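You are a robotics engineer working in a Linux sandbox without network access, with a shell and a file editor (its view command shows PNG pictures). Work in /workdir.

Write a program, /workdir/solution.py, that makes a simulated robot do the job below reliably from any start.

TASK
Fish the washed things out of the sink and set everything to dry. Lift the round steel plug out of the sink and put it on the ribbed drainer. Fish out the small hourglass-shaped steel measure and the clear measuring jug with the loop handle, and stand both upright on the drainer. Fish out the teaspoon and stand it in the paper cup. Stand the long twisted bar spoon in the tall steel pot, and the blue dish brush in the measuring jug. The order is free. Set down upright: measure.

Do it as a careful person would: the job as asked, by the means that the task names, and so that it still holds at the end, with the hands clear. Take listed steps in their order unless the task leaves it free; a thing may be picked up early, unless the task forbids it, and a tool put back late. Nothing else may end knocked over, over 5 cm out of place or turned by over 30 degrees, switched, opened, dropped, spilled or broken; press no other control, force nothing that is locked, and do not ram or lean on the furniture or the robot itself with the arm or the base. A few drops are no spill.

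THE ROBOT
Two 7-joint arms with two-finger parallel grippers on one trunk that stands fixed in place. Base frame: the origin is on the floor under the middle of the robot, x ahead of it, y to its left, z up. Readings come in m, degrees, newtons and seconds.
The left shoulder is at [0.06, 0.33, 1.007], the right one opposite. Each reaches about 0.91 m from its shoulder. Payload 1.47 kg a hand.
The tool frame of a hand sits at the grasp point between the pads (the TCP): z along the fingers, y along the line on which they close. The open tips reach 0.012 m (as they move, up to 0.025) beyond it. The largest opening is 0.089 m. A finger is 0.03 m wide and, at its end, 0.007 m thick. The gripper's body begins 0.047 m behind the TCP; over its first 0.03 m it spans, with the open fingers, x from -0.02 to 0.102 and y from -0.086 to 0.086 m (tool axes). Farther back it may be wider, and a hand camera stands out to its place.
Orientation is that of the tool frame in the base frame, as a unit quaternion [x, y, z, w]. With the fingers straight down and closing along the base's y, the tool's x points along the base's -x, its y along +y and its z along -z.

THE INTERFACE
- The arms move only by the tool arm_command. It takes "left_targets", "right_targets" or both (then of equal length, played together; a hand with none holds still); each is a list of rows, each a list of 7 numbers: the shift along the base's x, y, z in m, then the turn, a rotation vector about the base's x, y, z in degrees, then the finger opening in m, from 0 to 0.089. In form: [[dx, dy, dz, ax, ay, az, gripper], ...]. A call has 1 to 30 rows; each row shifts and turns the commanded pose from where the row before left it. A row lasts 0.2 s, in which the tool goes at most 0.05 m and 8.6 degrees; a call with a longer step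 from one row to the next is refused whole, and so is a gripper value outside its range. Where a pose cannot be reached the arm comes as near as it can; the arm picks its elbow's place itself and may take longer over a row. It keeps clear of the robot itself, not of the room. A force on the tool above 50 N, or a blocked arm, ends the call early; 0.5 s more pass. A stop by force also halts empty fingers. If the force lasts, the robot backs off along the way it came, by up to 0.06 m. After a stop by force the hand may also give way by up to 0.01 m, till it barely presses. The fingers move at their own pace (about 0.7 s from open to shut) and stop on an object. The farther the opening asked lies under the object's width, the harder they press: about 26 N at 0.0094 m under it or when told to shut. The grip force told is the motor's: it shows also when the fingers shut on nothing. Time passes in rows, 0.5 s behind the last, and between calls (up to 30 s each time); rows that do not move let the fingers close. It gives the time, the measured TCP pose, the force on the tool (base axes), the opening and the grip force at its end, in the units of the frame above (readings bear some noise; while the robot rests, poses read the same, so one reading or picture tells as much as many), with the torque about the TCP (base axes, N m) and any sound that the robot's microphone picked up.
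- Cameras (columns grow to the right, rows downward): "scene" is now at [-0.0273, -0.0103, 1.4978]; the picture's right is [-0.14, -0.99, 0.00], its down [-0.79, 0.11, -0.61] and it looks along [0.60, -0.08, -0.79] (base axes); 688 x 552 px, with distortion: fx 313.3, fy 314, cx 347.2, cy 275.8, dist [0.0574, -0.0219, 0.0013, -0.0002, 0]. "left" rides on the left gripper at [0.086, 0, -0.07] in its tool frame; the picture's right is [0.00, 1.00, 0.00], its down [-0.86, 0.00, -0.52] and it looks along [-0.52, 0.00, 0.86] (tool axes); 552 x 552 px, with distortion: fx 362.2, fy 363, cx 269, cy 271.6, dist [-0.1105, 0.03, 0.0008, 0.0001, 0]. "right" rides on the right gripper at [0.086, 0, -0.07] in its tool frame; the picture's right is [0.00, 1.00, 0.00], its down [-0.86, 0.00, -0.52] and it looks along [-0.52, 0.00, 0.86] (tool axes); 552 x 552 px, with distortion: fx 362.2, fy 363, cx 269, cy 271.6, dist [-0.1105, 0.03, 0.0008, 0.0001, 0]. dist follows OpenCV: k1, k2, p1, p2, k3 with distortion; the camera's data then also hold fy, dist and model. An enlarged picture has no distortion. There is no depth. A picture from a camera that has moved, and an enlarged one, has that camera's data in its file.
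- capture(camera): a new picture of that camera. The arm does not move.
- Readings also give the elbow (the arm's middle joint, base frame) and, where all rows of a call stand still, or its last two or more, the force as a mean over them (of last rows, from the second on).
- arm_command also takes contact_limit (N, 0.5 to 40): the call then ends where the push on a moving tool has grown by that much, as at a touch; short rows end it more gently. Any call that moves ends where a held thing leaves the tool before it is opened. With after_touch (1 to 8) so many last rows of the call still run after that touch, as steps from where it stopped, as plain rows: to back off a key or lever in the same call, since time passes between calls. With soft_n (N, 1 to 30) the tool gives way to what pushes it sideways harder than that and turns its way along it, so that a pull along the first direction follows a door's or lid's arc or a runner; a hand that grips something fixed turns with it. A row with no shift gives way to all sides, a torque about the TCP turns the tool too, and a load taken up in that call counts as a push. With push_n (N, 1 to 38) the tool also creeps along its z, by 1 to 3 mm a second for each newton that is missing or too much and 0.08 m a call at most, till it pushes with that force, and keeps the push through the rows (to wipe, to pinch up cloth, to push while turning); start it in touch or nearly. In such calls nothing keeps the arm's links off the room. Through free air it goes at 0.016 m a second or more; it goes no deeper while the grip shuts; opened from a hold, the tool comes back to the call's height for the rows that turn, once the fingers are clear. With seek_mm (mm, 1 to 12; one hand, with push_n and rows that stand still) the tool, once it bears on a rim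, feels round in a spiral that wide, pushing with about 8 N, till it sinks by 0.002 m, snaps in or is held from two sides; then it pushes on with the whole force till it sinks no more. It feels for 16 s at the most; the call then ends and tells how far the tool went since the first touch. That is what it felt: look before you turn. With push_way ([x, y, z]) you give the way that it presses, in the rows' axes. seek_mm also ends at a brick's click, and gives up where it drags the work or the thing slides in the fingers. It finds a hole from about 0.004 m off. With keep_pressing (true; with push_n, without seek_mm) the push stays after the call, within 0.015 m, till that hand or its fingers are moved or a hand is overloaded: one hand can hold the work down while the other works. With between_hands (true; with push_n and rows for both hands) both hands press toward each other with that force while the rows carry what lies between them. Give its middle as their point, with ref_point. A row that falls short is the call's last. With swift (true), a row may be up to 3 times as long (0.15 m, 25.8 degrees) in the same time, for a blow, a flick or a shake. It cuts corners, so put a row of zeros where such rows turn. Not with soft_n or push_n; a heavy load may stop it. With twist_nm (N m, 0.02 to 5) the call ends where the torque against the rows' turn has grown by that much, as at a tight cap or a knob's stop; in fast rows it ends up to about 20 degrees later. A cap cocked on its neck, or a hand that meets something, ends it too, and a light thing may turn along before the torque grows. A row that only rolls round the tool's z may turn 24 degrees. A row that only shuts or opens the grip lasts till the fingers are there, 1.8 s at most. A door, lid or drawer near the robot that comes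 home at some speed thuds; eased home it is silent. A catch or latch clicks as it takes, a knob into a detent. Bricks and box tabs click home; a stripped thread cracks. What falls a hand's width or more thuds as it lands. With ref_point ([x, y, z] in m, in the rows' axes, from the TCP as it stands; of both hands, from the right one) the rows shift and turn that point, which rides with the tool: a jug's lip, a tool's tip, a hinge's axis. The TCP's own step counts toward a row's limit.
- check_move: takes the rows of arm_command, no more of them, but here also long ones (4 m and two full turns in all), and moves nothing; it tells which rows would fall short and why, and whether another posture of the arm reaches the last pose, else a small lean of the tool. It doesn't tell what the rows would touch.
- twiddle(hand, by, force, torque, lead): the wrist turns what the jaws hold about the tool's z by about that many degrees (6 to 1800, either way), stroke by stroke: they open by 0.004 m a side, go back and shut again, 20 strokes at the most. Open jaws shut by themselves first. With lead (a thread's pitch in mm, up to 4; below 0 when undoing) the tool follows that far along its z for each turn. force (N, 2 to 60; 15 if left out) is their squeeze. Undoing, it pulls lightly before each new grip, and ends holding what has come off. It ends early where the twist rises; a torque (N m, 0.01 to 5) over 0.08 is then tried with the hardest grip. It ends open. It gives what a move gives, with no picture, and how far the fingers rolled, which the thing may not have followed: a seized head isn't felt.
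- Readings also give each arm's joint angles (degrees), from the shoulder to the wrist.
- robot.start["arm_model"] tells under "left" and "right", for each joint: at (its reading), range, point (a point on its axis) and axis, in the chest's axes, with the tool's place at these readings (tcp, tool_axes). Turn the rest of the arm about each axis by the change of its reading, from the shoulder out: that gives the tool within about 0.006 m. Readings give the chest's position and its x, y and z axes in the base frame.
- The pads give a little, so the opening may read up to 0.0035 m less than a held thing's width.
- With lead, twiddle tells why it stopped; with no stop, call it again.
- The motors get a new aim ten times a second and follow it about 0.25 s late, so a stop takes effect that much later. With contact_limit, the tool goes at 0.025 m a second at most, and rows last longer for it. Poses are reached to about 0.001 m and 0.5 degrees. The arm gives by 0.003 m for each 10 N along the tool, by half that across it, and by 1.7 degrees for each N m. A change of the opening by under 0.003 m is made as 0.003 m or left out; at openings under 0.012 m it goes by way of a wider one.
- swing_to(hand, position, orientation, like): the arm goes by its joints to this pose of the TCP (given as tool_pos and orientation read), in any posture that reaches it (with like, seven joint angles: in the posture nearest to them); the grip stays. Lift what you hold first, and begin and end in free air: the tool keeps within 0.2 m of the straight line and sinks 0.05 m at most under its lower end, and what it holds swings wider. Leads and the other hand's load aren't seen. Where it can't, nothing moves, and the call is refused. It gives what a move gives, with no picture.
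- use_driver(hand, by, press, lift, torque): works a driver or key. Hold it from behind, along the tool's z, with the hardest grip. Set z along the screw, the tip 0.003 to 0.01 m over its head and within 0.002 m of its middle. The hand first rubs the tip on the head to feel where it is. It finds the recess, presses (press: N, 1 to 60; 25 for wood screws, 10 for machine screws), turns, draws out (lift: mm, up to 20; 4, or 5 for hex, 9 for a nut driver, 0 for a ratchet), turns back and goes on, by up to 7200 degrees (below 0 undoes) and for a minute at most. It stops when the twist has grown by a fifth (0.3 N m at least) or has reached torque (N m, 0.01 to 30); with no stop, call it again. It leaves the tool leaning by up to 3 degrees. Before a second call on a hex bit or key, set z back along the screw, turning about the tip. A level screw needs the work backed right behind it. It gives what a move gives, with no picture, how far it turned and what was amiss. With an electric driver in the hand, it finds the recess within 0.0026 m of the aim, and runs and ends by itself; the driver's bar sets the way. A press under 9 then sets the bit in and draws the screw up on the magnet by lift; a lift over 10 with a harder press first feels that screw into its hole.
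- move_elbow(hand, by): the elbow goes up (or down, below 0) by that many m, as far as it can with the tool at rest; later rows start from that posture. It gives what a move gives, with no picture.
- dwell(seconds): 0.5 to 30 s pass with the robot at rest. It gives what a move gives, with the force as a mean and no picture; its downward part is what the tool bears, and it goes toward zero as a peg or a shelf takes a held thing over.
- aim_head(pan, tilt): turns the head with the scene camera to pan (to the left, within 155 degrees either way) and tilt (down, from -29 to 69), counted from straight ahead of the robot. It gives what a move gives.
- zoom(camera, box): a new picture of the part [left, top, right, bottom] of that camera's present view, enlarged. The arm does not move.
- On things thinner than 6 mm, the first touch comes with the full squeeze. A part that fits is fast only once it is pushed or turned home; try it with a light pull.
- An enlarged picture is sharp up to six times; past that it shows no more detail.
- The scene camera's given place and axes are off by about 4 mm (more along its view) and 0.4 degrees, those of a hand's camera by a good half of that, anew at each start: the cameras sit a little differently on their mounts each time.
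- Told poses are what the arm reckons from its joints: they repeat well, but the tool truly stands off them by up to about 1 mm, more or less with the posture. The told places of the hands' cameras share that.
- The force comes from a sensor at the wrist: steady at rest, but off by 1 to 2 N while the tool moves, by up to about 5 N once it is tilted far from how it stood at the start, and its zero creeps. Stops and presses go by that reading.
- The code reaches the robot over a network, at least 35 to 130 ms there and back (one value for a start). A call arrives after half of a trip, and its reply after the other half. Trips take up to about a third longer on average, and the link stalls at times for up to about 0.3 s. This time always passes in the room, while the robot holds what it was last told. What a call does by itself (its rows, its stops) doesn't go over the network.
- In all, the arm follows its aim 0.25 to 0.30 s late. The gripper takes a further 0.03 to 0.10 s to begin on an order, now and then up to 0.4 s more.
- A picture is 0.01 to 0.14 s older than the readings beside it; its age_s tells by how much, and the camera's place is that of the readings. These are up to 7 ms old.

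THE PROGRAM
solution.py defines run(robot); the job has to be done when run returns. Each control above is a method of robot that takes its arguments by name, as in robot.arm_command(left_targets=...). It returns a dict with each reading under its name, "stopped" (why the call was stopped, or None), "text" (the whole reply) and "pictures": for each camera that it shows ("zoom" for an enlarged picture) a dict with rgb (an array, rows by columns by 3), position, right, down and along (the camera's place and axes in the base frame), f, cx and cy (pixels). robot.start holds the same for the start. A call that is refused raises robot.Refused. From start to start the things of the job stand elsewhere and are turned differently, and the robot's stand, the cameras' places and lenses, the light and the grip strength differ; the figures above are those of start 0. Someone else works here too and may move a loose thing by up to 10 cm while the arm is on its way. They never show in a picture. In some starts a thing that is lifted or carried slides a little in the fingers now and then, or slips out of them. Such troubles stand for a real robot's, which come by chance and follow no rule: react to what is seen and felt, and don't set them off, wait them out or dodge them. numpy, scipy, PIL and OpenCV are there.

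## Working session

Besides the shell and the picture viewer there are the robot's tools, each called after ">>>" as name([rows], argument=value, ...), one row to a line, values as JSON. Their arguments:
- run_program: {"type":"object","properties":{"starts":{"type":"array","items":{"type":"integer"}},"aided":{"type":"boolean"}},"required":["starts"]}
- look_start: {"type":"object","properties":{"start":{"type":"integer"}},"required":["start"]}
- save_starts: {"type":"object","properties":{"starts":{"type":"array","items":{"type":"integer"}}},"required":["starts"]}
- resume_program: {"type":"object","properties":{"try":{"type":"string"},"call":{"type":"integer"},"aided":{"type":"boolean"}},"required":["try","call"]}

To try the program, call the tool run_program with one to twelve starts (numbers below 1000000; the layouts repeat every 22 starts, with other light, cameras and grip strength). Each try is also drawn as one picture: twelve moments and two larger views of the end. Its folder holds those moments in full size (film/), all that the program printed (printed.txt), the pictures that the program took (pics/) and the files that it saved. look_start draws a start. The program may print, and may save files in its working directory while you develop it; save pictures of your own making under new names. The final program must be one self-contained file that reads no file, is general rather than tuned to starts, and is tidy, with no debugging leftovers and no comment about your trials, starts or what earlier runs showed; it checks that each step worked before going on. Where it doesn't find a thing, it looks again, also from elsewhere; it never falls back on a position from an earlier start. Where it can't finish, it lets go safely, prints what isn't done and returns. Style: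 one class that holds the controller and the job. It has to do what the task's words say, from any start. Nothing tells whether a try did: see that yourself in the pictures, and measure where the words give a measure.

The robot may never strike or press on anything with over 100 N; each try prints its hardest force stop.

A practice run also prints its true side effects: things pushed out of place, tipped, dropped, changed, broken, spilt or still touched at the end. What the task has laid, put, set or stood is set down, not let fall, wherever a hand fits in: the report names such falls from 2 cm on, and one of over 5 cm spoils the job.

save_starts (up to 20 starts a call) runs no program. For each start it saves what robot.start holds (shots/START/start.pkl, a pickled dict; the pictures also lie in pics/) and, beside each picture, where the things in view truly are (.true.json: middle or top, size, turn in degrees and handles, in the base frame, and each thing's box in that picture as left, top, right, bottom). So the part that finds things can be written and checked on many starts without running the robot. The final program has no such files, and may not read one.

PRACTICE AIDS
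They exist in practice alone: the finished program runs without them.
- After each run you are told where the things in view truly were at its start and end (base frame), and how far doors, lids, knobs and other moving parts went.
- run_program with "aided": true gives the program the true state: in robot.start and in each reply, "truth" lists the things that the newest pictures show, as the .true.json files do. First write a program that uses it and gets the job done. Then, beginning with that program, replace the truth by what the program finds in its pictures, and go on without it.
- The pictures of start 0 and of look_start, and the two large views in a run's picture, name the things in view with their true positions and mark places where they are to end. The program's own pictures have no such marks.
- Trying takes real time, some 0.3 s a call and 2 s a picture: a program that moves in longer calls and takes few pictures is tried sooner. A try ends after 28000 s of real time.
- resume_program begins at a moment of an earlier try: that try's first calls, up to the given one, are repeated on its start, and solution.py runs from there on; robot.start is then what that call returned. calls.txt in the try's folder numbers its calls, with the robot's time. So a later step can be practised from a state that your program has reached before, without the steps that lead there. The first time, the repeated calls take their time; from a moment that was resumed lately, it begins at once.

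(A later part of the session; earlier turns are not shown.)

```bash
cd /workdir; cat src/g_see.py; cat src/j_job.py
```

```text
    def snap(self, camera, level, points=None):
        """A view of a level from a camera, enlarged round the points if there are any."""
        lens = self.robot.start['pictures'][camera]
        size = np.array(lens['rgb'].shape[1::-1])
        middle = half = size / 2
        if points is not None:
            local = carry(np.linalg.inv(self.head), points)
            spots = local[:, :2] / np.maximum(local[:, 2:], 0.01)
            spots = spots * lens['f'] * (1 + lens['dist'][0] * norm(spots)[:, None] ** 2) + (lens['cx'], lens['cy'])
            half = half * np.clip((np.ptp(spots, axis=0) / size).max(), 1 / 6, 1)
            middle = np.clip((spots.min(0) + spots.max(0)) / 2, half, size - half)
        box = [int(edge) for edge in (*(middle - half), *(middle + half))]
        return self.as_view(self.call('zoom', camera=camera, box=box)['pictures']['zoom'], camera, level)

    def as_view(self, picture, camera, level):
        """A picture with its camera's pose, and with a mask of where the level can be seen in it."""
        told = frame(np.transpose([picture['right'], picture['down'], picture['along']]), picture['position'])
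        view = SimpleNamespace(rgb=picture['rgb'], f=picture['f'], centre=np.array([picture['cx'], picture['cy']]),
                               camera=camera, level=level, told=told, pose=told @ self.mounts[camera], fields={},
                               seen=np.ones(picture['rgb'].shape[:2], np.float32))
        if level == FLOOR:
            rim = hoop((*BASIN_MIDDLE, DECK), 0.05, 40, BASIN_HALF - 0.043)
            view.seen = covered(view, carry(self.sink, rim[:, :3]), 1)
        for name in set(OPAQUE) & set(self.things) - self.unsure:
            view.seen *= past_wall(view, name, self.things[name], -0.0035)
        for hand in HANDS:
            (places,), radii = self.robot_balls(hand, self.joints(hand), self.width(hand))
            local = carry(np.linalg.inv(view.pose), places)
            for spot, radius, depth, distance in zip(project(view, places), radii, local[:, 2], norm(local)):
                if depth > 0.03 and distance > radius + 0.02:
                    size = view.f * (radius + 0.003) * np.sqrt(distance / depth) / depth
                    cv2.circle(view.seen, [round(value) for value in spot], int(size), 0, -1)
        return view

    def middle(self, level):
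        """The pose of the middle of the basin's floor or of the drainer."""
        return self.sink @ frame(place=(*(BASIN_MIDDLE if level == FLOOR else (0, 0)), level))

    def find_sink(self):
        """Looks round with the head for the sink unit."""
        for hand in HANDS:
            self.park(hand)
        for pan, tilt in ((-5, 50), (-5, 42), (20, 50), (-30, 50)):
            self.call('aim_head', pan=pan, tilt=tilt)
            view = self.snap('scene', DRAINER)
            headings = frame(about(Z, np.arange(-6, 7, 1.5)))
            poses = scan([view], 'sink', headings, frame(place=(0.6, -0.05, 0)), (0.55, 0.95), 0.006)
            poses, scores = fit([view], 'sink', poses, level_freedom('sink', frame()), self.random, count=8)
            if scores.max() > 0.45:
                self.head, self.sink = view.told, poses[scores.argmax()]
                return
        raise RuntimeError('the sink is not to be seen')

    def calibrate(self, views):
        """Fits the pose of the sink unit and how the cameras sit on their mounts to views of both levels."""
        edges = MODELS['sink'][0]
        doubts = np.outer((1.7, 1, 1), (0.002, 0.002, 0.002, 0.003, 0.003, 0.003))

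        def unpack(rows):
            mounts = nudge(rows[:, 3:].reshape(-1, 3, 6) * doubts).swapaxes(0, 1)
            return self.sink @ nudge(0.004 * rows[:, :3] @ np.eye(6)[[0, 1, 5]]), dict(zip(CAMERAS, mounts))

        def score(trials):
            sinks, mounts = unpack(trials[0])
            total = -0.5 * norm(trials[:, :, 3:]) ** 2
            for view in views:
                poses = view.pose @ np.linalg.inv(view.told @ mounts[view.camera]) @ sinks
                total += support(view, edges[(edges[:, 2] < 0.8) == (view.level == FLOOR)], poses, play)[0].sum(1)
            return total

        best = np.zeros((1, 21))
        for play, spread in ((0.005, 0.8), (0.0025, 0.4), (0.001, 0.25)):
            best = climb(score, best, spread, 14, self.random)
        (self.sink,), mounts = unpack(best)
        self.mounts = {camera: mount for camera, (mount,) in mounts.items()}
        for view in views:
            view.pose = view.told @ self.mounts[view.camera]

    def survey(self, level, ways):
        """Views of a level from the head, and from a hand along each way."""
        middle = self.middle(level)
        for hand in HANDS:
            self.park(hand)
        views = [self.snap('scene', level, carry(middle, np.transpose(grid((-0.25, 0.25), (-0.25, 0.25), (0, 0.2)))))]
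        for x, y in ways:
            hand = self.vantage(middle[:3, 3], 0.5, (x + (0.1 if level == FLOOR else -0.2), y, 1))
            if hand:
                views.append(self.snap(hand, level))
        return views

    def past_ribs(self, name, views):
        """The views with the drainer's ribs masked, unless the thing is so thin that it could lie on one."""
        if name in SPOONS or views[0].level == FLOOR:
            return views
        ribs = [carry(self.sink, np.transpose(grid((x - 0.007, x + 0.007), (-0.22, 0.22), (0.893,)))) for x in RIBS]
        return [masked(view, 1 - np.max([covered(view, rib, 0) for rib in ribs], 0)) for view in views]

    def missed(self, name, poses):
        """How often the fingers have reached in vain for a thing at about each of the poses."""
        return sum(displacement(name, poses, pose) < 0.02 for pose in self.misses[name])

    def sightings(self, name, views):
        """Poses where views of one level may show a thing, with scores that allow for how likely each is."""
        level, views, found = views[0].level, self.past_ribs(name, views), []
        rests = RESTS[name] + (PROPPED.get(name, []) if len(views) > 3 else [])
        for rest in rests if self.tries else rests[:1]:
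            freedom, shows, fallen = level_freedom(name, rest), looks(name, rest), rest[2, 2] < 1
            headings = frame(about(Z, np.arange(0, 360, np.degrees(0.0045 / SPAN[name]) if freedom[5] else 360)))
            poses = scan(views, shows, headings @ rest, self.middle(level), (0.3, 0.3), 0.003)
            poses, scores = fit(views, shows, poses, np.ones(6) if fallen and name in HOLDER else freedom, self.random)
            if name == 'jug':
                poses = (poses[cheapest(-scores, 3), None] @ headings).reshape(-1, 4, 4)
                poses, scores = fit(views, shows, poses, freedom, self.random)
            scores -= 0.12 * fallen + 0.1 * self.missed(name, poses)
            sunk = (self.room_distance(carry(poses, BALLS[name][:, :3]) + 0.012 * Z) < -0.003).any(1)
            afloat = np.array([self.ground(pose[:3, 3]) != level for pose in poses])
            found += zip(scores[~sunk & ~afloat], poses[~sunk & ~afloat])
        if level == DRAINER and self.tries[name] and name in HOLDER and self.settled(HOLDER[name]):
            found.append(self.standing(name, views))
        return found

    def standing(self, name, views):
        """The best score and pose for a long thing that stands in its holder."""
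        holder, places = HOLDER[name], self.leaning_places(name)[0]
        if holder in OPAQUE:
            views = [masked(view, past_wall(view, holder, self.things[holder], 0.005)) for view in views]
        if self.settled(name):
            places = np.concatenate([places, np.tile(self.things[name], (len(places) // 3, 1, 1))])
        trials = self.random.normal(0, (0.003, 0.006, 0.006, 0.3, 0.06, 0.06), (16000, 6))
        poses = self.random.choice(places, len(trials)) @ nudge(trials)
        poses = np.r_[places, poses[self.stands_in(name, poses)]]
        poses, scores = fit(views, name + ' handle', poses, np.ones(6), self.random, count=12)
        scores *= self.stands_in(name, poses)
        return scores.max(), poses[scores.argmax()]

    def locate(self, levels, least):
        """Finds what it can of the things that are not sure, the plainest first, holders before what stands in them."""
        for long in (False, True):
            found = [(score, name, pose) for name in SHAPES if name in self.unsure and (name in HOLDER) == long
                     for views in levels for score, pose in self.sightings(name, views) if score > least]
            for _, name, pose in sorted(found, key=lambda sighting: -sighting[0]):
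                others = set(self.things) - self.unsure - {HOLDER.get(name), CONTENT.get(name), self.held()}
                if name in self.unsure and not any(overlap(name, pose, other, self.things[other]) for other in others):
                    if name in self.things and displacement(name, pose, self.things[name]) < 0.006:
                        self.trusted.add(name)
                    self.things[name] = pose
                    self.unsure.remove(name)

    def search(self):
        """Looks from more and more places till the things that are not sure are found, and forgets the rest."""
        levels = {FLOOR: [], DRAINER: []}
        for ways, least in zip(SURVEY_WAYS, FOUND):
            for level, views in levels.items():
                views += self.survey(level, ways)
            if not self.things:
                self.calibrate(levels[FLOOR] + levels[DRAINER])
            for name in self.things:
                self.confirm(name, levels[self.ground(self.things[name][:3, 3])], name in OPAQUE)
            self.locate(levels.values(), least)
            if not self.unsure:
                return
        print('not to be found:', ', '.join(sorted(self.unsure)))
        self.things = {name: pose for name, pose in self.things.items() if name not in self.unsure}
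        self.unsure.clear()

    def glance(self, hand, place):
        """Views of what lies round a place, from a hand as it stands and from the head."""
        level = self.ground(place)
        points = np.transpose(grid((-0.16, 0.16), (-0.16, 0.16), (0, 0.2))) + (*place[:2], level)
        return [self.snap(hand, level), self.snap('scene', level, points)]

    def side_view(self, hand, target):
        """A list with a view from the other hand of what a loaded hand hides, if there is one to be had."""
        other, side = self.other(hand), unit(self.tool(hand)[:3, 1] * (1, 1, 0))
        side *= np.sign(side @ (self.arms[other]['point'][0] - target))
        views = [self.snap(other, self.ground(target))] if self.vantage(target, 0.4, side + 0.8 * Z, [other]) else []
        self.park(other)
        return views

    def in_place(self, name, views, needed, leeway):
        """Whether a thing is still in place. One that is needed has to show there, another must not show elsewhere."""
        believed, clear = self.things[name], self.past_ribs(name, views)
        if name in HOLDER and self.settled(name):
            if needed:
                score, self.things[name] = self.standing(name, views)
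            return not needed or score > FOUND[0]
        if not needed and (name in self.trusted or likeness(clear, looks(name, believed), believed, 0.003) > 0.5):
            return True
        pose, score = follow(clear, name, believed, 0.008 * level_freedom(name, believed), self.random)
        shift = displacement(name, pose, believed)
        if shift < leeway and score > SHOWN + 10 * max(shift - 0.008, 0):
            self.things[name] = pose if needed else believed
            return True
        if needed and name not in self.trusted and in_sight(views, name, believed):
            return False
        rival = max(0.75, 1.4 * score * (shift < leeway))
        return not any(other > rival and place[2, :3] @ believed[2, :3] > 0.9
                       and 0.008 < norm((place - believed)[:3, 3]) < 0.13
                       for other, place in self.sightings(name, views))

    def confirm(self, name, views, needed, leeway=0.02):
        """Counts a thing that is out of place as not sure, and with it what stands in it."""
        if name != self.held() and name not in self.unsure and not self.in_place(name, views, needed, leeway):
            self.unsure.update([name], filter(self.settled, [CONTENT.get(name)]))

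    def check(self, views, needed, around=None, leeway=0.02):
        """Makes sure that the needed things, and those around a place, are still in place."""
        doubted = set(self.unsure)
        for name, pose in self.things.items():
            if name in needed or around is not None and norm(pose[:3, 3] - (*around[:2], views[0].level)) < 0.25:
                self.confirm(name, views, name in needed, leeway if name in needed else 0.02)
        if self.unsure - doubted:
            raise RuntimeError('not where expected: ' + ', '.join(sorted(self.unsure - doubted)))

    # ---------------------------------------------------------------- handling

    def feel_down(self, hand, goal, beyond):
        """Goes to just over a pose, then down till it touches, at most so far beyond; tells if it touched."""
        if self.glide(hand, shifted(goal, 0.006 * Z), step=0.005, touch=5):
            return True
        return self.glide(hand, shifted(goal, -beyond * Z), step=0.001, touch=3)

    def reach(self, move, opening):
        """Brings the fingers down to a thing, making sure on the way that it is still there."""
        name, hand = move.name, move.hand
        self.park(self.other(hand))
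        self.set_fingers(hand, opening)
        self.swing(hand, move.before)
        self.way_back[hand], place = self.tool(hand), self.things[name][:3, 3]
        self.check(self.glance(hand, place), [name], place, 0.006)
        goal = self.things[name] @ move.grip
        self.glide(hand, shifted(goal, -0.035 * goal[:3, 2]), step=0.015)
        self.check(self.glance(hand, place), [name], leeway=0.006)
        goal = self.things[name] @ move.grip
        self.unsure.add(name)
        self.misses[name].append(self.things[name])
        feel = name in SPOONS or move.aim == 'drag'
        touched = self.feel_down(hand, goal, 0.004) if feel else self.glide(hand, goal, step=0.005, touch=5)
        if touched and self.short_of(hand, goal) > (0.015 if move.aim == 'drag' else 0.009):
            raise RuntimeError(f'the fingers met something before the {name}')
        return goal

    def holds(self, hand, name):
        return self.width(hand) > 0.0015 and abs(self.width(hand) - self.jaws(name)[0]) < 0.012

    def take(self, move):
        name, hand = move.name, move.hand
        goal = self.reach(move, self.jaws(name)[1])
        if name in SPOONS and (self.tool(hand) - goal)[2, 3] > 0.0018:  # One finger stands on something beside it.
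            self.set_fingers(hand, self.jaws(name)[0] + 0.008)
            self.glide(hand, shifted(goal, -0.002 * Z), step=0.001, touch=3)
        self.set_fingers(hand, 0)
        if not self.holds(hand, name):
            self.set_fingers(hand, self.jaws(name)[1])
            raise RuntimeError(f'the grip missed the {name}')
        self.unsure.remove(name)
        self.misses[name].clear()
        self.load[hand], self.move = (name, np.linalg.inv(self.tool(hand)) @ self.things[name]), move
        self.stalls = 0
        self.way_back[hand] = shifted(self.tool(hand), 0.05 * Z)
        self.glide(hand, self.way_back[hand], step=0.01)
        self.way_back[hand] = None

    def drag(self, move):
        """Draws a thing out into the open with a finger tip pressed on it."""
        self.reach(move, 0)
        rows = [[0] * 7] * 2 + [[*map(float, move.shift / 15), 0, 0, 0, 0]] * 15
        self.way_back[move.hand] = shifted(self.tool(move.hand), move.shift + 0.04 * Z)
        self.call('arm_command', **{move.hand + '_targets': rows}, push_n=3, push_way=[0, 0, -1])
        self.laid_aside[move.name] += 1
        self.misses[move.name].pop()
        self.back_off(move.hand)

    def inspect_load(self, hand, views):
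        """Sees how the load sits in the fingers, with the other hand too if need be; gives how far it has slid."""
        (name, held), tool = self.load[hand], self.tool(hand)
        if not self.holds(hand, name):
            raise RuntimeError(f'the {name} is no longer in the fingers')
        if name == 'teaspoon' and self.width(hand) < 0.005:  # It has rolled onto its edge and shows too little.
            return 0
        pose, score = follow(self.past_ribs(name, views), name, tool @ held, IN_FINGERS, self.random, tool)
        if score < SHOWN or displacement(name, pose, tool @ held) > 0.012:
            views = views + self.side_view(hand, (tool @ held)[:3, 3])
            pose, score = follow(self.past_ribs(name, views), name, tool @ held, IN_FINGERS, self.random, tool)
        if score > SHOWN:
            self.load[hand] = name, np.linalg.inv(tool) @ pose
        return displacement(name, self.load[hand][1], held)

    def choose_put(self, hand):
        """The best way to put the load down, and whether that is where it is to end."""
        name, grip = self.load[hand][0], np.linalg.inv(self.load[hand][1])
        final = self.move.aim == 'end' and not self.unsure and self.stalls < 3
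        options = final and self.puts(name, hand, grip, self.destinations(name))
        if not options:
            final, options = False, self.puts(name, hand, grip, self.stopovers(name))
        if not options:
            raise RuntimeError(f'there is no place for the {name} with this grip')
        return options[0], final

    def put(self, hand):
        """Sets the load down where it is to go, or else where it can be taken up anew."""
        name = self.held()
        self.park(self.other(hand))
        for _ in range(3):
            (_, above, hover, pose), final = self.choose_put(hand)
            holder = [HOLDER[name]] if final and name in HOLDER else []
            self.swing(hand, above)
            views, before = self.glance(hand, pose[:3, 3]), dict(self.things)
            if holder and not in_sight(views, *holder, self.things[HOLDER[name]]):
                views += self.side_view(hand, self.things[HOLDER[name]][:3, 3] + 0.1 * Z)
            slid = self.inspect_load(hand, views)
            self.check(views, holder, pose[:3, 3])
            if slid < 0.008:
                break
        rise = (hover - pose)[:3, 3]
        pose = shifted(pose, sum((self.things[other] - before[other])[:3, 3] for other in holder))
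        goal = pose @ np.linalg.inv(self.load[hand][1])
        self.way_back[hand] = shifted(goal, rise)
        self.glide(hand, self.way_back[hand], step=0.01)
        if not self.glide(hand, shifted(goal, 0.2 * rise), step=0.01, touch=5):
            self.feel_down(hand, goal, 0.002 if holder == ['cup'] else 0.012)
        if self.short_of(hand, goal) > 0.03:
            self.unsure.update(holder)
            raise RuntimeError(f'the {name} met something on its way down')
        self.things[name], self.load[hand], self.looked_over = pose, None, False
        self.trusted.discard(name)
        self.dropped.discard(name)
        self.laid_aside[name] += not final
        self.way_back[hand] = self.way_out(name, self.tool(hand))
        self.set_fingers(hand, min(self.jaws(name)[0] + 0.018, OPEN))
        self.glide(hand, self.way_back[hand], step=0.01)
        self.way_back[hand] = self.tool(hand)
        self.check(self.glance(hand, pose[:3, 3]), holder + [name])
        self.way_back[hand] = None

    def back_off(self, hand):
        """Takes a hand from among the things, the way it came and then upwards."""
        if self.way_back[hand] is None:
            return
        goal, self.way_back[hand] = self.way_back[hand], None
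        self.glide(hand, goal, step=0.01, touch=12)
        if not self.load[hand]:
            goals = shifted(self.tool(hand), np.outer((0.16, 0.1, 0.05), Z))
            _, room = self.along_line(hand, np.tile(self.joints(hand), (3, 1)), goals)
            if room.max() > 0.01:
                self.glide(hand, goals[np.argmax(room > 0.01)])

    # ----------------------------------------------------------------- the job

    def unload(self, hand):
        """Notes that a hand's load has left it without having been set down."""
        name, held = self.load[hand]
        pose = self.tool(hand) @ held
        self.things[name], self.load[hand] = frame(place=(*pose[:2, 3], self.ground(pose[:3, 3]))), None
        self.unsure.add(name)
        self.dropped.add(name)
        self.trusted.clear()
        if self.way_back[hand] is None:
            self.way_back[hand] = self.tool(hand)

    def recover(self):
        """Notes a lost load and takes the hands clear."""
        self.call('dwell', seconds=1)
        for hand in HANDS:
            if self.load[hand] and not self.holds(hand, self.load[hand][0]):
                self.unload(hand)
            self.back_off(hand)

    def step(self):
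        """Does what is due next; tells whether there was anything to do."""
        due = [name for name in ORDER if name in self.things and not self.settled(name) and self.tries[name] < 10
               and (name not in HOLDER or self.settled(HOLDER[name]))]
        if self.held():
            self.stalls += 1
            (self.put if self.stalls < 6 else self.let_go)(self.move.hand)
        elif self.unsure:
            self.search()
        elif due:
            move = self.next_move(due)
            self.tries[move.name] += 1
            if not np.isfinite(move.cost):
                self.unsure.update(due)
                self.tries.update(due * 2)
                raise RuntimeError('no way to take up: ' + ', '.join(due))
            (self.drag if move.aim == 'drag' else self.take)(move)
        elif not self.looked_over:
            self.looked_over = True
            self.unsure = set(SHAPES) - set(self.things)
            self.check(self.survey(DRAINER, SURVEY_WAYS[0][:1]), list(filter(self.settled, SHAPES)))
        else:
            return False
        return True

    def let_go(self, hand):
        """Lowers a load till it touches, opens the fingers and parks the arm."""
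        if self.load[hand]:
            tool = self.tool(hand)
            self.glide(hand, shifted(tool, (self.ground(tool[:3, 3]) - tool[2, 3]) * Z), touch=3)
            self.set_fingers(hand, min(self.width(hand) + 0.02, OPEN))
            self.way_back[hand] = tool
            self.unload(hand)
        self.back_off(hand)
        self.park(hand)

    def attempt(self, action, *arguments):
        """Gives what an action gives, or None after telling what went wrong."""
        try:
            return action(*arguments)
        except (RuntimeError, LookupError, ValueError) as setback:
            print('setback:', setback)
            return None

    def run(self):
        self.attempt(self.find_sink)
        for _ in range(80 * (self.sink is not None)):
            outcome = self.attempt(self.step)
            if outcome is None:
                self.attempt(self.recover)
            elif not outcome:
                break
        for hand in HANDS:
            self.attempt(self.let_go, hand)
        left = [name for name in ORDER if name in self.unsure or not self.settled(name)]
        print('not done: ' + ', '.join(left) if left else 'everything is set to dry')


def run(robot):
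    SinkJob(robot).run()
```

```bash
cd /workdir; cat src/h_plan.py
```

```text
    # ---------------------------------------------------------------- planning

    def ground(self, place):
        """Height of the surface under a place."""
        local = (place - self.sink[:3, 3]) @ self.sink[:3, :3]
        return FLOOR if outside_box(local[:2] - BASIN_MIDDLE, BASIN_HALF, 0.05) < 0.01 else DRAINER

    def stands_in(self, name, poses):
        """Whether a long thing at each of the poses stands in its holder."""
        body = SHAPES[HOLDER[name]][0]
        places = carry(np.linalg.inv(self.things[HOLDER[name]]) @ poses, BALLS[name][:, :3])
        within = (cone_distance(places, [body]) < 0.004) | (places[..., 2] > body[1][2] - 0.004)
        return within.all(-1) & (np.abs((places[..., 2] - BALLS[name][:, 3]).min(-1) - 0.006) < 0.013)

    def settled(self, name):
        """Whether a thing is where it is to end."""
        if name not in self.things or name == self.held():
            return False
        if name in HOLDER:
            return self.settled(HOLDER[name]) and self.stands_in(name, self.things[name])
        local = np.linalg.inv(self.sink) @ self.things[name]
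        on_drainer = outside_box(local[:2, 3], DRAINER_HALF, 0.03) < -SHAPES[name][0][2]
        return name not in ORDER or on_drainer and name not in self.dropped and (name == 'plug' or local[2, 2] > 0.9)

    def jaws(self, name):
        """How wide a thing is where it is gripped as it last lay, and how wide the fingers open for it."""
        return JAWS[looks(name, self.things[name])]

    @staticmethod
    def low_grips(axes, spots, level, width):
        """Tool poses that put the lowest corner of the shut fingers on a level, with the pads round the spots."""
        reach, half = finger_reach(width), width / 2 + 0.005
        corners = np.array([(x, y, reach - 0.002) for x in (-0.013, 0.013) for y in (-half, half)])
        side = -0.011 * np.clip(axes[:, 2, 0] / 0.06, -1, 1)
        places = spots - axes[:, :, 0] * side[:, None] - axes[:, :, 2] * (reach - 0.004)
        places[:, 2] = level + 0.002 - (corners @ axes[:, 2].T).min(0)
        return frame(axes, places)

    @staticmethod
    def pinches(sites, tilt, flip, depth):
        """Tool poses that close along the y of the sites, tilted about it and so far along the fingers."""
        axes = about(Y, tilt) @ DOWN @ about(Z, flip)
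        return sites @ frame(axes, depth[:, None] * axes[:, :, 2])

    def handle_grips(self, name, pose, any_way):
        along = (-0.012, -0.03, 0.005) if any_way and name == 'teaspoon' else HANDLES[name]
        tilts = (-30, -15, -4, 15, 30) if any_way else (-18, -4, 15, 30, 42, 52)
        x, tilt, roll, flip = grid(along, tilts, (0, -10, 10, -20, 20), (0, 180))
        most = {'teaspoon': 10 * (x > -0.02), 'bar spoon': 0, 'brush': 10 + 10 * any_way}[name]
        x, tilt, roll, flip = (values[np.abs(roll) <= most] for values in (x, tilt, roll, flip))
        spine = np.array([end for cone in SHAPES[name][:2] for end in cone[:2]])
        axes = heading(pose[:3, :3] @ (spine[1] - spine[0])) @ about(X, roll) @ about(Y, -tilt) @ DOWN @ about(Z, flip)
        spots = carry(pose, np.stack([x, 0 * x, np.interp(x, spine[:, 0], spine[:, 2])], 1))
        level = np.maximum(self.ground(pose[:3, 3]) + (0.002 if name == 'brush' else 0), spots[:, 2] - 0.013)
        # The teaspoon's handle lies so low at its end that only fingers pointing towards the bowl get a firm hold.
        shallow = (name == 'teaspoon') & (tilt < 0) & (x < 0)
        leaning = np.abs(tilt) / 45 if any_way else ((tilt - 30) / (16 if name == 'teaspoon' else 60)) ** 2
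        price = (roll / 8) ** 2 + leaning + 1.5 * shallow + 20 * np.abs(x - along[0])
        return self.low_grips(axes, spots, level, JAWS[name][0]), price

    def jug_grips(self, pose):
        """Grips on the jug's rim and, where it lies on its side, on its handle."""
        round_rim, tilt, flip, depth = grid([a * s for a in (45, 65, 90, 110, 130) for s in (-1, 1)],
                                            (0, -20, 20, -35, 35, -48, 48), (0, 180), (0.016, 0.004))
        wall = frame(Rotation.from_euler('xz', (-3.6, -90), True).as_matrix(), (0.056, 0, 0.145))
        grips = pose @ self.pinches(frame(about(Z, round_rim)) @ wall, tilt, flip, depth)
        price = (tilt / 35) ** 2 + 2 * (np.abs(tilt) > 35) + 80 * (0.016 - depth)
        price += 0.3 * ((np.abs(round_rim) - 80) / 45) ** 2
        if pose[2, 2] > 0.5:
            return grips, price
        tilt, flip, height = grid((55, 65, 80, 95, 110), (0, 180), (0.06, 0.075))
        sites = pose @ frame(about(Z, np.array(90.0)), np.outer(height, Z) + 0.0945 * X)
        axes = self.pinches(sites, tilt * np.sign(pose[2, 1]), flip, 0 * tilt)[:, :3, :3]
        level = np.maximum(self.ground(pose[:3, 3]) + 0.005, sites[:, 2, 3] - 0.014)
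        return np.r_[grips, self.low_grips(axes, sites[:, :3, 3], level, 0.009)], np.r_[price, tilt / 100]

    def grips(self, name, any_way=False):
        """Tool poses that grip a thing, and what speaks against each."""
        pose, kind = self.things[name], looks(name, self.things[name])
        if name in HOLDER:
            return self.handle_grips(name, pose, any_way)
        if name == 'jug':
            return self.jug_grips(pose)
        if kind == name:
            bearing, tilt, flip, depth = grid(range(0, 180, 30), (0, -15, 15, -30, 30, -42, 42), (0, 180),
                                              (0,) if name == 'plug' else (0.006, -0.002, -0.01))
            grips = self.pinches(frame(about(Z, bearing), pose[:3, 3] + 0.088 * Z), tilt, flip, depth)
            if name == 'plug':
                return self.low_grips(grips[:, :3, :3], pose[:3, 3], pose[2, 3] + 0.012, 0.018), (tilt / 25) ** 2
            return grips, (tilt / 35) ** 2 + 80 * (0.006 - depth)
        tilt, roll, flip = grid((0, -15, 15, -30, 30, -42, 42), (0, -10, 10, -20, 20), (0, 180))
        middle = pose[:3, 3] + (0.036 if name == 'measure' else 0.004) * pose[:3, 2]
        grips = self.pinches(frame(heading(pose[:3, 2]) @ about(X, roll), middle), tilt, flip, 0 * tilt)
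        reach = finger_reach(JAWS[kind][0])
        grips = shifted(grips, (0.009 - reach) * grips[:, :3, 2])
        tips = carry(grips, finger_balls(JAWS[kind][1])[:4, :3])[..., 2].min(1) - 0.005
        sunk = np.maximum(self.ground(middle) + 0.002 - tips, 0)
        price = np.where(sunk > 0.005, np.inf, 150 * sunk + (tilt / 50) ** 2 + (roll / 15) ** 2)
        return shifted(grips, sunk[:, None] * Z), price

    @staticmethod
    def tightness(room):
        """What speaks against so little room."""
        price = 1.5 * (np.maximum(0.03 - room, 0) / 0.02) ** 2 + 1000 * np.maximum(0.005 - room, 0)
        return np.where(room < 0.001, np.inf, price)

    def picks(self, name, hand, grips, price, opening):
        """Ways for a hand to come to the grips, best first: cost, posture before the approach, and which grip."""
        q, index = self.postures(hand, grips)
        if not len(q):
            return []
        room = self.clearance(hand, q, opening, near=name, alone=True)
        cost = price[index] + self.strain(q)
        best = cheapest(cost + self.tightness(room), 80)
        if not len(best):
            return []
        q, index, room, cost = q[best], index[best], room[best], cost[best]
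        there = grips[index]
        before, on_way = self.along_line(hand, q, shifted(there, -0.09 * there[:, :3, 2]), opening=opening,
                                         near=name, alone=True)
        _, on_lift = self.along_line(hand, q, shifted(there, 0.05 * Z), opening=min(opening, self.jaws(name)[0]),
                                     near=name, alone=True)
        waiting = self.clearance(hand, before, opening, alone=True)
        cost += self.tightness(np.minimum.reduce([room, on_way, on_lift, waiting])) + 0.5 * self.strain(before)
        return [(cost[i], before[i], index[i]) for i in cheapest(cost)]

    def spacings(self, name, poses, level):
        """How far a thing at each of the poses keeps from each other thing on its level, seen from above."""
        places = carry(poses, BALLS[name][:, :3])[..., :2]
        return {other: ball_gaps(places, BALLS[name][:, 3], carry(pose, BALLS[other][:, :3])[:, :2], BALLS[other][:, 3])
                for other, pose in self.things.items() if other != name and self.ground(pose[:3, 3]) == level}

    def edge_gaps(self, name, poses, level):
        """How far a thing at each of the poses keeps from the edge of a level."""
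        middle, half = (BASIN_MIDDLE, BASIN_HALF) if level == FLOOR else (np.zeros(2), DRAINER_HALF)
        places = carry(np.linalg.inv(self.sink) @ poses, BALLS[name][:, :3])[..., :2]
        return (-outside_box(places - middle, half, 0.03) - BALLS[name][:, 3]).min(1)

    def crowding(self, name, poses, level):
        """What speaks against each of the poses for a thing on a level: edges, the drain and other things near it."""
        inside = self.edge_gaps(name, poses, level)
        off_drain = norm(carry(np.linalg.inv(self.sink) @ poses, BALLS[name][:, :3])[..., :2] - DRAIN).min(1)
        price = np.where(inside < 0.025, np.inf, 20 * np.maximum(0.06 - inside, 0))
        price += np.interp(off_drain, (0.045, 0.06, 0.09), (8, 0.6, 0))
        for other, apart in self.spacings(name, poses, level).items():
            wanted = 0.2 if other in self.unsure else 0.09 if self.settled(CONTENT.get(other, other)) else 0.13
            price += np.where(apart < 0.025, np.inf, (np.maximum(wanted - apart, 0) / 0.06) ** 2)
        return price

    def attitude(self, name):
        """The way of resting on a level that is nearest to how a thing last lay."""
        return max(RESTS[name], key=lambda rest: rest[2, :3] @ self.things[name][2, :3])

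    @contextmanager
    def out_of_the_way(self, name, attitude):
        """Plans as if a thing rested in an attitude on the drainer's level, but far off."""
        pose, self.things[name] = self.things[name], shifted(self.middle(DRAINER) @ attitude, 9 * X)
        try:
            yield self.things[name]
        finally:
            self.things[name] = pose

    def free_spots(self, name, attitude, level):
        """Poses for a thing on free parts of the drainer or the basin's floor, and what speaks against each."""
        x, y, bearing = grid(np.arange(-0.2, 0.21, 0.025), np.arange(-0.175, 0.18, 0.025), range(0, 360, 30))
        poses = self.middle(level) @ frame(about(Z, bearing), np.stack([x, y, 0 * x], 1)) @ attitude
        price = self.crowding(name, poses, level)
        return poses[np.isfinite(price)], price[np.isfinite(price)]

    def leaning_places(self, name):
        """Poses for a long thing in its holder, foot to one side and shaft near the rim on the other."""
        holder = HOLDER[name]
        (_, _, bottom), _, narrow, _ = HOLLOWS[holder][0]
        (_, _, top), wide = SHAPES[holder][0][1], SHAPES[holder][0][3] - 0.003
        balls = BALLS[name]
        bearing, spin, play, short = grid(range(0, 360, 30), range(0, 360, 45), (0.007, 0.013, 0.019),
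                                          (0, 0.008) if name == 'teaspoon' else (0,))
        lean = np.full(len(spin), 20.0)
        for _ in range(4):
            axes = about(Y, 90 + lean) @ about(X, spin)
            places = balls[:, :3] @ axes.transpose(0, 2, 1)
            rise = bottom + short - (places[..., 2] - balls[:, 3]).min(1)
            height = places[..., 2] + rise[:, None]
            foot, at_rim = height < 0.05, np.exp(-((height - top) / 0.02) ** 2)
            middle = (places[..., 1] * foot).sum(1) / foot.sum(1)
            radius = narrow + (wide - narrow) * height / top - play[:, None] - balls[:, 3]
            chord = np.sqrt(np.maximum(radius ** 2 - (places[..., 1] - middle[:, None]) ** 2, 0))
            shift = np.where(foot, -chord - places[..., 0], -1).max(1)
            spare = ((chord - places[..., 0] - shift[:, None]) * at_rim).sum(1) / at_rim.sum(1)
            lean = lean + np.degrees(spare / top) * 0.8
        poses = frame(about(Z, bearing), self.things[holder][:3, 3]) @ frame(axes, np.stack([shift, -middle, rise], 1))
        return poses, 50 * (play - 0.007) + 50 * short

    def destinations(self, name):
        """Where a thing may end: poses, their price, the shift to over each, and what it may touch there."""
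        if name not in HOLDER:
            poses, price = self.free_spots(name, self.attitude(name) if name == 'plug' else frame(), DRAINER)
            return poses, price, np.tile(0.06 * Z, (len(poses), 1)), True
        (poses, price), holder = self.leaning_places(name), HOLDER[name]
        foot = carry(poses, BALLS[name][np.argmax(BALLS[name][:, 0]), None, :3])[:, 0]
        rise = (self.things[holder][:3, 3] - foot) * (0.7, 0.7, 0) + (SHAPES[holder][0][1][2] + 0.03) * Z
        return poses, price, rise, holder

    def onward_spots(self, name, attitude):
        """Free spots on both levels for a thing in an attitude, priced with the move on from there to its end."""
        poses, price = map(np.concatenate, zip(*(self.free_spots(name, attitude, level) for level in (DRAINER, FLOOR))))
        best = cheapest(price + 2 * self.random.random(len(price)), 500)
        poses, price, onward = poses[best], price[best], price[best] + 20
        with self.out_of_the_way(name, attitude) as pose:
            (grips, flaws), destinations = self.grips(name), self.destinations(name)
            for hand, i in product(HANDS, cheapest(flaws + 0.3 * self.random.random(len(flaws)), 10)):
                grip = np.linalg.inv(pose) @ grips[i]
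                for putting, *_ in self.puts(name, hand, grip, destinations)[:1]:
                    for cost, _, spot in self.picks(name, hand, poses @ grip, price, self.jaws(name)[1]):
                        onward[spot] = min(onward[spot], cost + flaws[i] + putting)
        return poses, onward

    def stopovers(self, name):
        """Like destinations, for laying a thing down where a better grip can take it on."""
        tipped = name in ('jug', 'measure') and self.things[name][2, 2] < 0.5
        attitudes = [self.attitude(name)] + ([frame()] if tipped else [])
        poses, price = map(np.concatenate, zip(*(self.onward_spots(name, attitude) for attitude in attitudes)))
        return poses, price, np.tile(0.06 * Z, (len(poses), 1)), True

    def puts(self, name, hand, grip, places):
        """Ways to put a gripped thing on one of the places, best first.

        Each gives its cost, the posture over the place, and the thing's pose there and at the place.
        """
        (poses, price, rise, near), load, width = places, (name, np.linalg.inv(grip)), self.jaws(name)[0]
        tools = poses @ grip
        stretch = np.maximum(np.abs(norm(self.wrists(hand, tools)) - 0.48) - 0.14, 0)
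        likely = cheapest(price + (stretch / 0.05) ** 2 + 0.5 * self.random.random(len(price)), 300)
        q, index = self.postures(hand, tools[likely])
        if not len(q):
            return []
        index = likely[index]
        room = self.clearance(hand, q, width + 0.012, load, near, alone=True)
        cost = price[index] + self.strain(q)
        best = cheapest(cost + self.tightness(room), 40)
        if not len(best):
            return []
        q, index, room, cost = q[best], index[best], room[best], cost[best]
        there = tools[index]
        above, on_way = self.along_line(hand, q, shifted(there, rise[index]), opening=width, load=load,
                                        near=near, alone=True)
        _, leaving = self.along_line(hand, q, self.way_out(name, there), opening=width + 0.016, near=name, alone=True)
        waiting = self.clearance(hand, above, width, load, alone=True)
        cost += self.tightness(np.minimum.reduce([room, on_way, leaving, waiting + 0.005])) + 0.5 * self.strain(above)
        if near in self.things:
            (arms, radii), points = self.robot_balls(hand, above), carry(self.things[near], BALLS[near][:, :3])
            cost += [2 * self.blocked(HEAD_BALLS[0, :3], points, (arm, radii)).mean() ** 2 for arm in arms]
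        return [(cost[i], above[i], shifted(poses[index[i]], rise[index[i]]), poses[index[i]]) for i in cheapest(cost)]

    @staticmethod
    def way_out(name, tools):
        return shifted(tools, -0.07 * tools[..., :3, 2] + (0.015 if name in HOLDER else 0) * Z)

    def plan(self, name, aim):
        """The cheapest way to move a thing to its end or to a stopover."""
        places = self.destinations(name) if aim == 'end' else self.stopovers(name)
        grips, price = self.grips(name, aim != 'end')
        misses = self.missed(name, self.things[name])
        price = price + 3 * (aim != 'end') + misses * self.random.uniform(6, 7, len(price))
        best = Move(np.inf, name, aim)
        for hand in HANDS:
            tried = []
            for cost, before, index in self.picks(name, hand, grips, price, self.jaws(name)[1]):
                grip = np.linalg.inv(self.things[name]) @ grips[index]
                if cost >= best.cost or len(tried) == 10:
                    break
                if all(norm(gap(grip, other)[1]) > 0.15 for other in tried):
                    tried.append(grip)
                    for putting, *_ in self.puts(name, hand, grip, places)[:1]:
                        if cost + putting < best.cost:
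                            best = Move(cost + putting, name, aim, hand, before, grip)
        return best

    def drags(self, name, shifts):
        """For each shift, the cheapest move that drags a lying thing by it."""
        pose, (point, height) = self.things[name], DRAGS[name]
        level, spot = self.ground(pose[:3, 3]), carry(pose, np.array([point]))[0]
        bearing, tilt = grid(range(0, 360, 15), (-42, -30, -15, 15, 30, 42))
        touches = self.low_grips(about(Z, bearing) @ about(Y, tilt) @ DOWN, spot, spot[2] + height, 0)
        price = 8 + np.minimum(0.5 * self.crowding(name, shifted(pose, shifts), level), 6)
        from_edge = min(0.02, self.edge_gaps(name, pose[None], level)[0] - 0.002)
        for share in (0.2, 0.4, 0.6, 0.8, 1):
            poses = shifted(pose, share * shifts)
            price[self.edge_gaps(name, poses, level) < from_edge] = np.inf
            for other, apart in self.spacings(name, poses, level).items():
                price[apart < min(0.015, self.spacings(name, pose, level)[other] - 0.002)] = np.inf
        moves, how = [Move(np.inf, name, 'drag')] * len(shifts), {'opening': 0, 'near': name, 'alone': True}
        for hand in HANDS:
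            for cost, before, index in self.picks(name, hand, touches, (tilt / 45) ** 2, 0)[:4]:
                touch = touches[index]
                q, _ = self.along_line(hand, before[None], touch[None], **how)
                _, room = self.along_line(hand, np.tile(q, (len(shifts), 1)), shifted(touch, shifts), **how)
                for i, total in enumerate(cost + price + self.tightness(room)):
                    if total < moves[i].cost:
                        moves[i] = Move(total, name, 'drag', hand, before, np.linalg.inv(pose) @ touch, shifts[i])
        return moves

    def plan_drag(self, name):
        """The cheapest way to draw a lying thing to where it can be gripped, or else just into the open."""
        bearing, length = grid(range(0, 360, 15), (0.05, 0.08, 0.11))
        shifts = about(Z, bearing)[:, :, 0] * length[:, None]
        moves, (grips, flaws) = self.drags(name, shifts), self.grips(name, True)
        costs = np.array([move.cost for move in moves]) + 20 * (0.11 - length)
        index, grip = grid(cheapest(costs, 30), cheapest(flaws + 2 * self.random.random(len(flaws)), 100))
        onward, grips, price = costs + 15, shifted(grips[grip], shifts[index]), costs[index] + flaws[grip]
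        with self.out_of_the_way(name, self.attitude(name)):
            for hand in HANDS:
                for cost, _, i in self.picks(name, hand, grips, price, self.jaws(name)[1]):
                    onward[index[i]] = min(onward[index[i]], cost)
        return moves[onward.argmin()]._replace(cost=onward.min())

    def next_move(self, names):
        """The first easy move among the things, or else the cheapest of all."""
        moves = []
        for aim, worth_it, easy in (('end', 0, 5), ('stopover', 7, 9), ('drag', 12, 0)):
            for name in names:
                hard = all(move.cost > worth_it for move in moves if move.name == name)
                lying = name in HOLDER or name in DRAGS and self.things[name][2, 2] < 0.5
                if aim == 'end' or hard and self.laid_aside[name] < 4 and (aim != 'drag' or lying):
                    moves.append(self.plan_drag(name) if aim == 'drag' else self.plan(name, aim))
                    if moves[-1].cost < easy:
                        return moves[-1]
        return min(moves, key=lambda move: move.cost)
```

```bash
cd /workdir; cat un.py sub.py dev.py dev_common.py calls.py; cat bench.py | head -80
```

```text
# offline views from an unaided run's pictures
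exec(open('/workdir/ds.py').read())
class Un:
    def __init__(s,run):
        s.run=run; n=int(run.split('start')[-1]); f=f'/workdir/shots/{n}/start.pkl'
        if not os.path.exists(f): f=glob.glob(f'/workdir/runs/*_start{n}/start.pkl')[0]
        s.j=SinkJob(Fake(pickle.load(open(f,'rb')))); s.nums=sorted(int(os.path.basename(f).split('_')[0]) for f in glob.glob(run+'/pics/*_zoom.json'))
    def view(s,n,level,hand=None,width=OPEN):
        j=s.j; c=json.load(open(f'{s.run}/pics/{n:03d}_zoom.json')); c['rgb']=cv2.imread(f'{s.run}/pics/{n:03d}_zoom.png')[...,::-1].copy()
        j.state=dict(j.state)
        for h in HANDS: j.state[h+'_joint angles']=np.degrees(PARKED)
        if c['position'][2]>1.48 and abs(c['position'][0])<0.1: return j.as_view(c,'scene',level)
        T=frame(Rotation.from_matrix(np.transpose([c['right'],c['down'],c['along']])).as_matrix(),c['position'])@np.linalg.inv(frame(CAMERA_AXES,CAMERA_PLACE))
        hand=hand or ('right' if level==FLOOR else 'left')
        q,_=j.postures(hand,T[None])
        if len(q): j.state[hand+'_joint angles']=np.degrees(q[0])
        else: print('no posture',n)
        j.state[hand+'_grip_width']=width
        return j.as_view(c,hand,level)
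    def begin(s):
        j=s.j; v=s.view(s.nums[0],DRAINER)
        poses=scan([v],'sink',frame(about(Z,np.arange(-6,7,1.5))),frame(place=(0.6,-0.05,0)),(0.55,0.95),0.006)
        poses,sc=fit([v],'sink',poses,level_freedom('sink',frame()),j.random,count=8); j.head,j.sink=v.told,poses[sc.argmax()]
        s.first={FLOOR:[s.view(n,FLOOR) for n in s.nums[1:4]],DRAINER:[s.view(n,DRAINER) for n in s.nums[4:7]]}
        j.calibrate(s.first[FLOOR]+s.first[DRAINER]); j.locate(s.first.values(),0.62); return j
def sub(f,a,b,n=1):
    f='/workdir/src/'+f if '/' not in f else f
    s=open(f).read(); assert s.count(a)>=1,(f,a); assert n==0 or s.count(a)==1,('many',f,a); open(f,'w').write(s.replace(a,b))
def between(f,a,b,new):
    f='/workdir/src/'+f if '/' not in f else f
    s=open(f).read(); i=s.index(a); j=s.index(b,i) if b else len(s); open(f,'w').write(s[:i]+new+s[j:])
A,B,C,V,E,F,G,H,J='a_head.py b_shapes.py c_helpers.py d_vision.py e_motion.py f_look.py g_see.py h_plan.py j_job.py'.split()
import traceback,sys
CEN={'jug':[0.015,0,0.0725],'measure':[0,0,0.044],'plug':[0,0,0.0135],'teaspoon':[0,0,0.007],'bar spoon':[0,0,0.0035],'brush':[0,0,0.0195],'cup':[0,0,0.056],'pot':[0,0,0.065]}
_follow=follow
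def follow(views,name,believed,spread,random,pivot=None):
    p,s=_follow(views,name,believed,spread,random,pivot)
    DEV.log(f'      follow {name} {"held" if pivot is not None else ""} n{len(views)} s {s:.2f} shift {displacement(name,p,believed)*1000:.1f} err {DEV.err(name,p)} was {DEV.err(name,believed)}'); return p,s
class Dev(SinkJob):
    def setup(self):
        global DEV; DEV=self
        self.T={}; self.last={}; self.when={}; self.n=0; self.index=[]; self.t0=time.time(); self.busy=None; self.phase=''; self.f=open('log.txt','w'); self.seq=[]
        pickle.dump(self.robot.start,open('start.pkl','wb')); self.note(self.robot.start)
    def log(self,*a): print(f"{self.state['time_s']:6.1f}",*a,file=self.f,flush=True)
    def say(self,*a): self.log(*a); print(f"{self.state['time_s']:.0f}s",*a)
    def err(self,n,P):
        t=self.last.get(n)
        if not t: return '-'
        return f"{np.round((carry(P,np.array([CEN[n]]))[0]-t['centre'])*1000).astype(int)}{'' if self.when[n]>=self.n-2 else '(old)'} tilt {np.degrees(np.arccos(np.clip(P[2,2],-1,1))):.0f}/{t['tilt']:.0f}"
    def note(self,r):
        N=truth_poses(r.get('truth'),{}); self.T.update(N)
        for k,t in N.items():
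            if k.startswith('raw '):
                n=k[4:]; o=self.last.get(n); self.last[n]=t; self.when[n]=self.n
                if o and n not in (self.busy,self.held()) and (norm(np.subtract(o['centre'],t['centre']))>0.006 or abs(o['tilt']-t['tilt'])>12):
                    self.say('!! MOVED',n,'in',self.phase,o['centre'],o['yaw'],o['tilt'],'->',t['centre'],t['yaw'],t['tilt'])
        return N
    def call(self,control,**a):
        r=super().call(control,**a)
        if control=='zoom':
            N=self.note(r); p=r['pictures']['zoom']; cv2.imwrite(f'd{self.n:03d}.png',p['rgb'][...,::-1])
            self.index.append(dict(n=self.n,tag=self.phase,cam=a['camera'],zoom=True,pic={k:v for k,v in p.items() if k!='rgb'},state={k:v for k,v in self.state.items() if k not in('pictures','text','truth','arm_model')},T=dict(self.T),seen=[k[4:] for k in N if k.startswith('raw ')],things=dict(self.things),load=dict(self.load),opening=dict(self.opening),unsure=set(self.unsure),sink=self.sink,head=self.head,mounts=dict(self.mounts)))
            self.log(f'    pic {self.n} {a["camera"]}'); self.n+=1; pickle.dump(self.index,open('index.pkl','wb'))
        elif r.get('stopped') or r.get('sound'): self.log('    stop',control,r.get('stopped'),r.get('sound'),[r[h+'_ft_force'] for h in HANDS])
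        return r
    def locate(self,views,least):
        u=set(self.unsure); super().locate(views,least)
        for n in u: self.log('   locate',n,'MISSING' if n in self.unsure else self.err(n,self.things[n]),'settled' if self.settled(n) else '', self.last.get(n) if n in self.unsure else '')
        if not self.unsure and not self.held(): self.busy=None
    def sightings(self,name,views):
        f=super().sightings(name,views); self.log('      sight',name,views[0].level,len(views),'%.2f'%max([s for s,_ in f]+[0])); return f
    def standing(self,name,views):
        s,p=super().standing(name,views); self.log(f'      standing {name} n{len(views)} s {s:.2f} err {self.err(name,p)}'); return s,p
    def search(self): self.phase='search'; self.log('== search',self.unsure); self.seq.append('S'); super().search()
    def next_move(self,names):
        t=time.time(); m=super().next_move(names); self.log('== plan',m.name,m.aim,m.hand,round(m.cost,1),'%.0fs'%(time.time()-t),'real',round(time.time()-self.t0)); self.seq.append(f'{m.name[:3]}:{m.aim[0]}{(m.hand or "-")[0]}'); return m
    def reach(self,move,opening):
        self.phase='reach '+move.name; self.busy=None; g=super().reach(move,opening); self.busy=move.name
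        self.log('   reached',np.round((self.tool(move.hand)-self.things[move.name]@move.grip)[:3,3]*1000,1),'tool tilt %.0f'%np.degrees(np.arccos(-self.tool(move.hand)[2,2]))); return g
    def holds(self,hand,name): self.log('   width',name,self.width(hand),self.state[hand+'_grasp_force']); return super().holds(hand,name)
    def put(self,hand): self.phase='put '+self.held(); self.log('== put',self.held()); super().put(hand); self.busy=None
    def short_of(self,hand,goal):
        d=super().short_of(hand,goal)
        if sys._getframe(1).f_code.co_name!='glide' or d>0.003: self.log('   short',np.round((self.tool(hand)-goal)[:3,3]*1000,1),'w',self.width(hand))
        return d
    def swing(self,hand,goal):
        t=self.state['time_s']; super().swing(hand,goal); self.log(f"    swing {hand} {self.state['time_s']-t:.1f}s to",self.tool(hand)[:3,3].round(3))
    def inspect_load(self,hand,views):
        s=super().inspect_load(hand,views)
        if s>0.008: self.say('!! slid',self.held(),round(s*1000),self.err(self.held(),self.tool(hand)@self.load[hand][1]))
        return s
    def attempt(self,action,*a):
        try: return action(*a)
        except (LookupError,ValueError): self.say('!! BUG',traceback.format_exc()[-500:]); return None
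        except RuntimeError as e:
            self.say('!! setback',self.phase,':',str(e)[:150]); self.log('   tools',[self.tool(h)[:3,3].round(3) for h in HANDS],[self.width(h) for h in HANDS],self.state.get('sound')); return None
def run(robot):
    np.set_printoptions(precision=3,suppress=True,linewidth=200)
    j=Dev(robot); j.setup()
    try: j.run()
    except Exception: j.say(traceback.format_exc()[-900:])
    j.say(' '.join(j.seq),'real',round(time.time()-j.t0))

import pickle, time
NAMES={'plug':'plug','spirit measure':'measure','measuring jug':'jug','paper cup':'cup','steel pot':'pot','teaspoon':'teaspoon','bar spoon':'bar spoon','dish brush':'brush'}
def truth_poses(truth,out):
    for t in truth or []:
        if t['name']=='steel sink drainer': out['sink']=frame(np.eye(3),[t['top'][0],t['top'][1],0])
        if t['name']=='paper cup' and 'top' in t and 'cup' not in out: out['cup']=frame(np.eye(3),[*t['top'][:2],DRAINER])
        if t['name']=='spoon pot' and 'pot' not in out: out['pot']=frame(np.eye(3),[*t['top'][:2],DRAINER])
        if t['name'] in NAMES and 'centre' in t:
            n=NAMES[t['name']]; R=about(Z,np.array(t['yaw'])); p=np.array([*t['centre'][:2],t['foot_top_z'][0]])
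            if n=='jug': p=p-0.015*R[:,0]
            if n=='brush' and abs(p[2]-DRAINER)<0.005: p[2]=DRAINER
            out[n]=frame(R,p); out['raw '+n]=t
    return out
def resumed(robot,s):
    st=pickle.load(open(f'/workdir/shots/{s}/start.pkl','rb'))
    robot.start={**st,**robot.start}
    np.set_printoptions(precision=4,suppress=True,linewidth=160)
    j=SinkJob(robot)
    for h in HANDS: j.opening[h]=min(OPEN,round(j.width(h),3))
    return j
import sys,glob,json,os,numpy as np
r=sys.argv[1]; a,b=(float(sys.argv[2]),float(sys.argv[3])) if len(sys.argv)>2 else (0,1e9)
P=sorted(glob.glob(r+'/pics/*_zoom.json'),key=lambda f:int(os.path.basename(f).split('_')[0])); k=0; out=[]
for l in open(r+'/calls.txt'):
    w=l.split(); t=float(w[1]); s=f"{w[0]}:{t:.0f}{ {'swing_to':'sw','arm_command':'ac','zoom':'Z'}.get(w[3],w[3]) }"
    if w[3]=='zoom':
        j=json.load(open(P[k])); s+=os.path.basename(P[k]).split('_')[0]+('(head)' if j['position'][2]>1.48 and abs(j['position'][0])<0.1 else str(np.round(j['position'],2).tolist()).replace(' ','')); k+=1
    if a<=t<=b: out.append(s)
print(' '.join(out))
exec(open('/workdir/ds.py').read())
def level_of(d):
    p=d['pic']; o=np.array(p['position']); 
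    if d['cam']=='scene':
        a=np.array(p['along'])+np.array(p['right'])*(344-p['cx'])/p['f']+np.array(p['down'])*(276-p['cy'])/p['f']
    else: a=np.array(p['along'])
    hit=o+a*(0.8-o[2])/a[2]-d['sink'][:3,3]
    return FLOOR if hit[1]<-0.27 else DRAINER
def episodes(run):
    I=index(run); out=[]; cur=[]
    for d in I+[dict(tag='end')]:
        if d['tag']=='search' and d['sink'] is not None: cur.append(d)
        elif cur: out.append(cur); cur=[]
    res=[]
    for e in out:
        rounds=[]; 
        for d in e:
            L=level_of(d)
            if d['cam']=='scene' and L==FLOOR: rounds.append({FLOOR:[],DRAINER:[]})
            if rounds and (d['cam']=='scene' and not rounds[-1][L] or d['cam']!='scene' and 0<len(rounds[-1][L])<3 and not(L==DRAINER and rounds[-1].get('closed'))): rounds[-1][L].append(d)
        res.append([r for r in rounds if len(r[FLOOR])>1 and len(r[DRAINER])>1])
    return I,[r for r in res if r]
RUNS=sorted(os.path.dirname(f) for f in glob.glob('/workdir/runs/*/index.pkl') if os.path.basename(os.path.dirname(f))[:3] in ('015','016','017','019','020','021') or os.path.basename(os.path.dirname(f))[:3]>'027')
if __name__=='__main__':
    n=0
    for r in RUNS:
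        I,E=episodes(r); n+=len(E)-1; print(os.path.basename(r),[(len(e),sorted(e[0][FLOOR][0]['unsure']) if k else '') for k,e in enumerate(E)])
    print(n)
```

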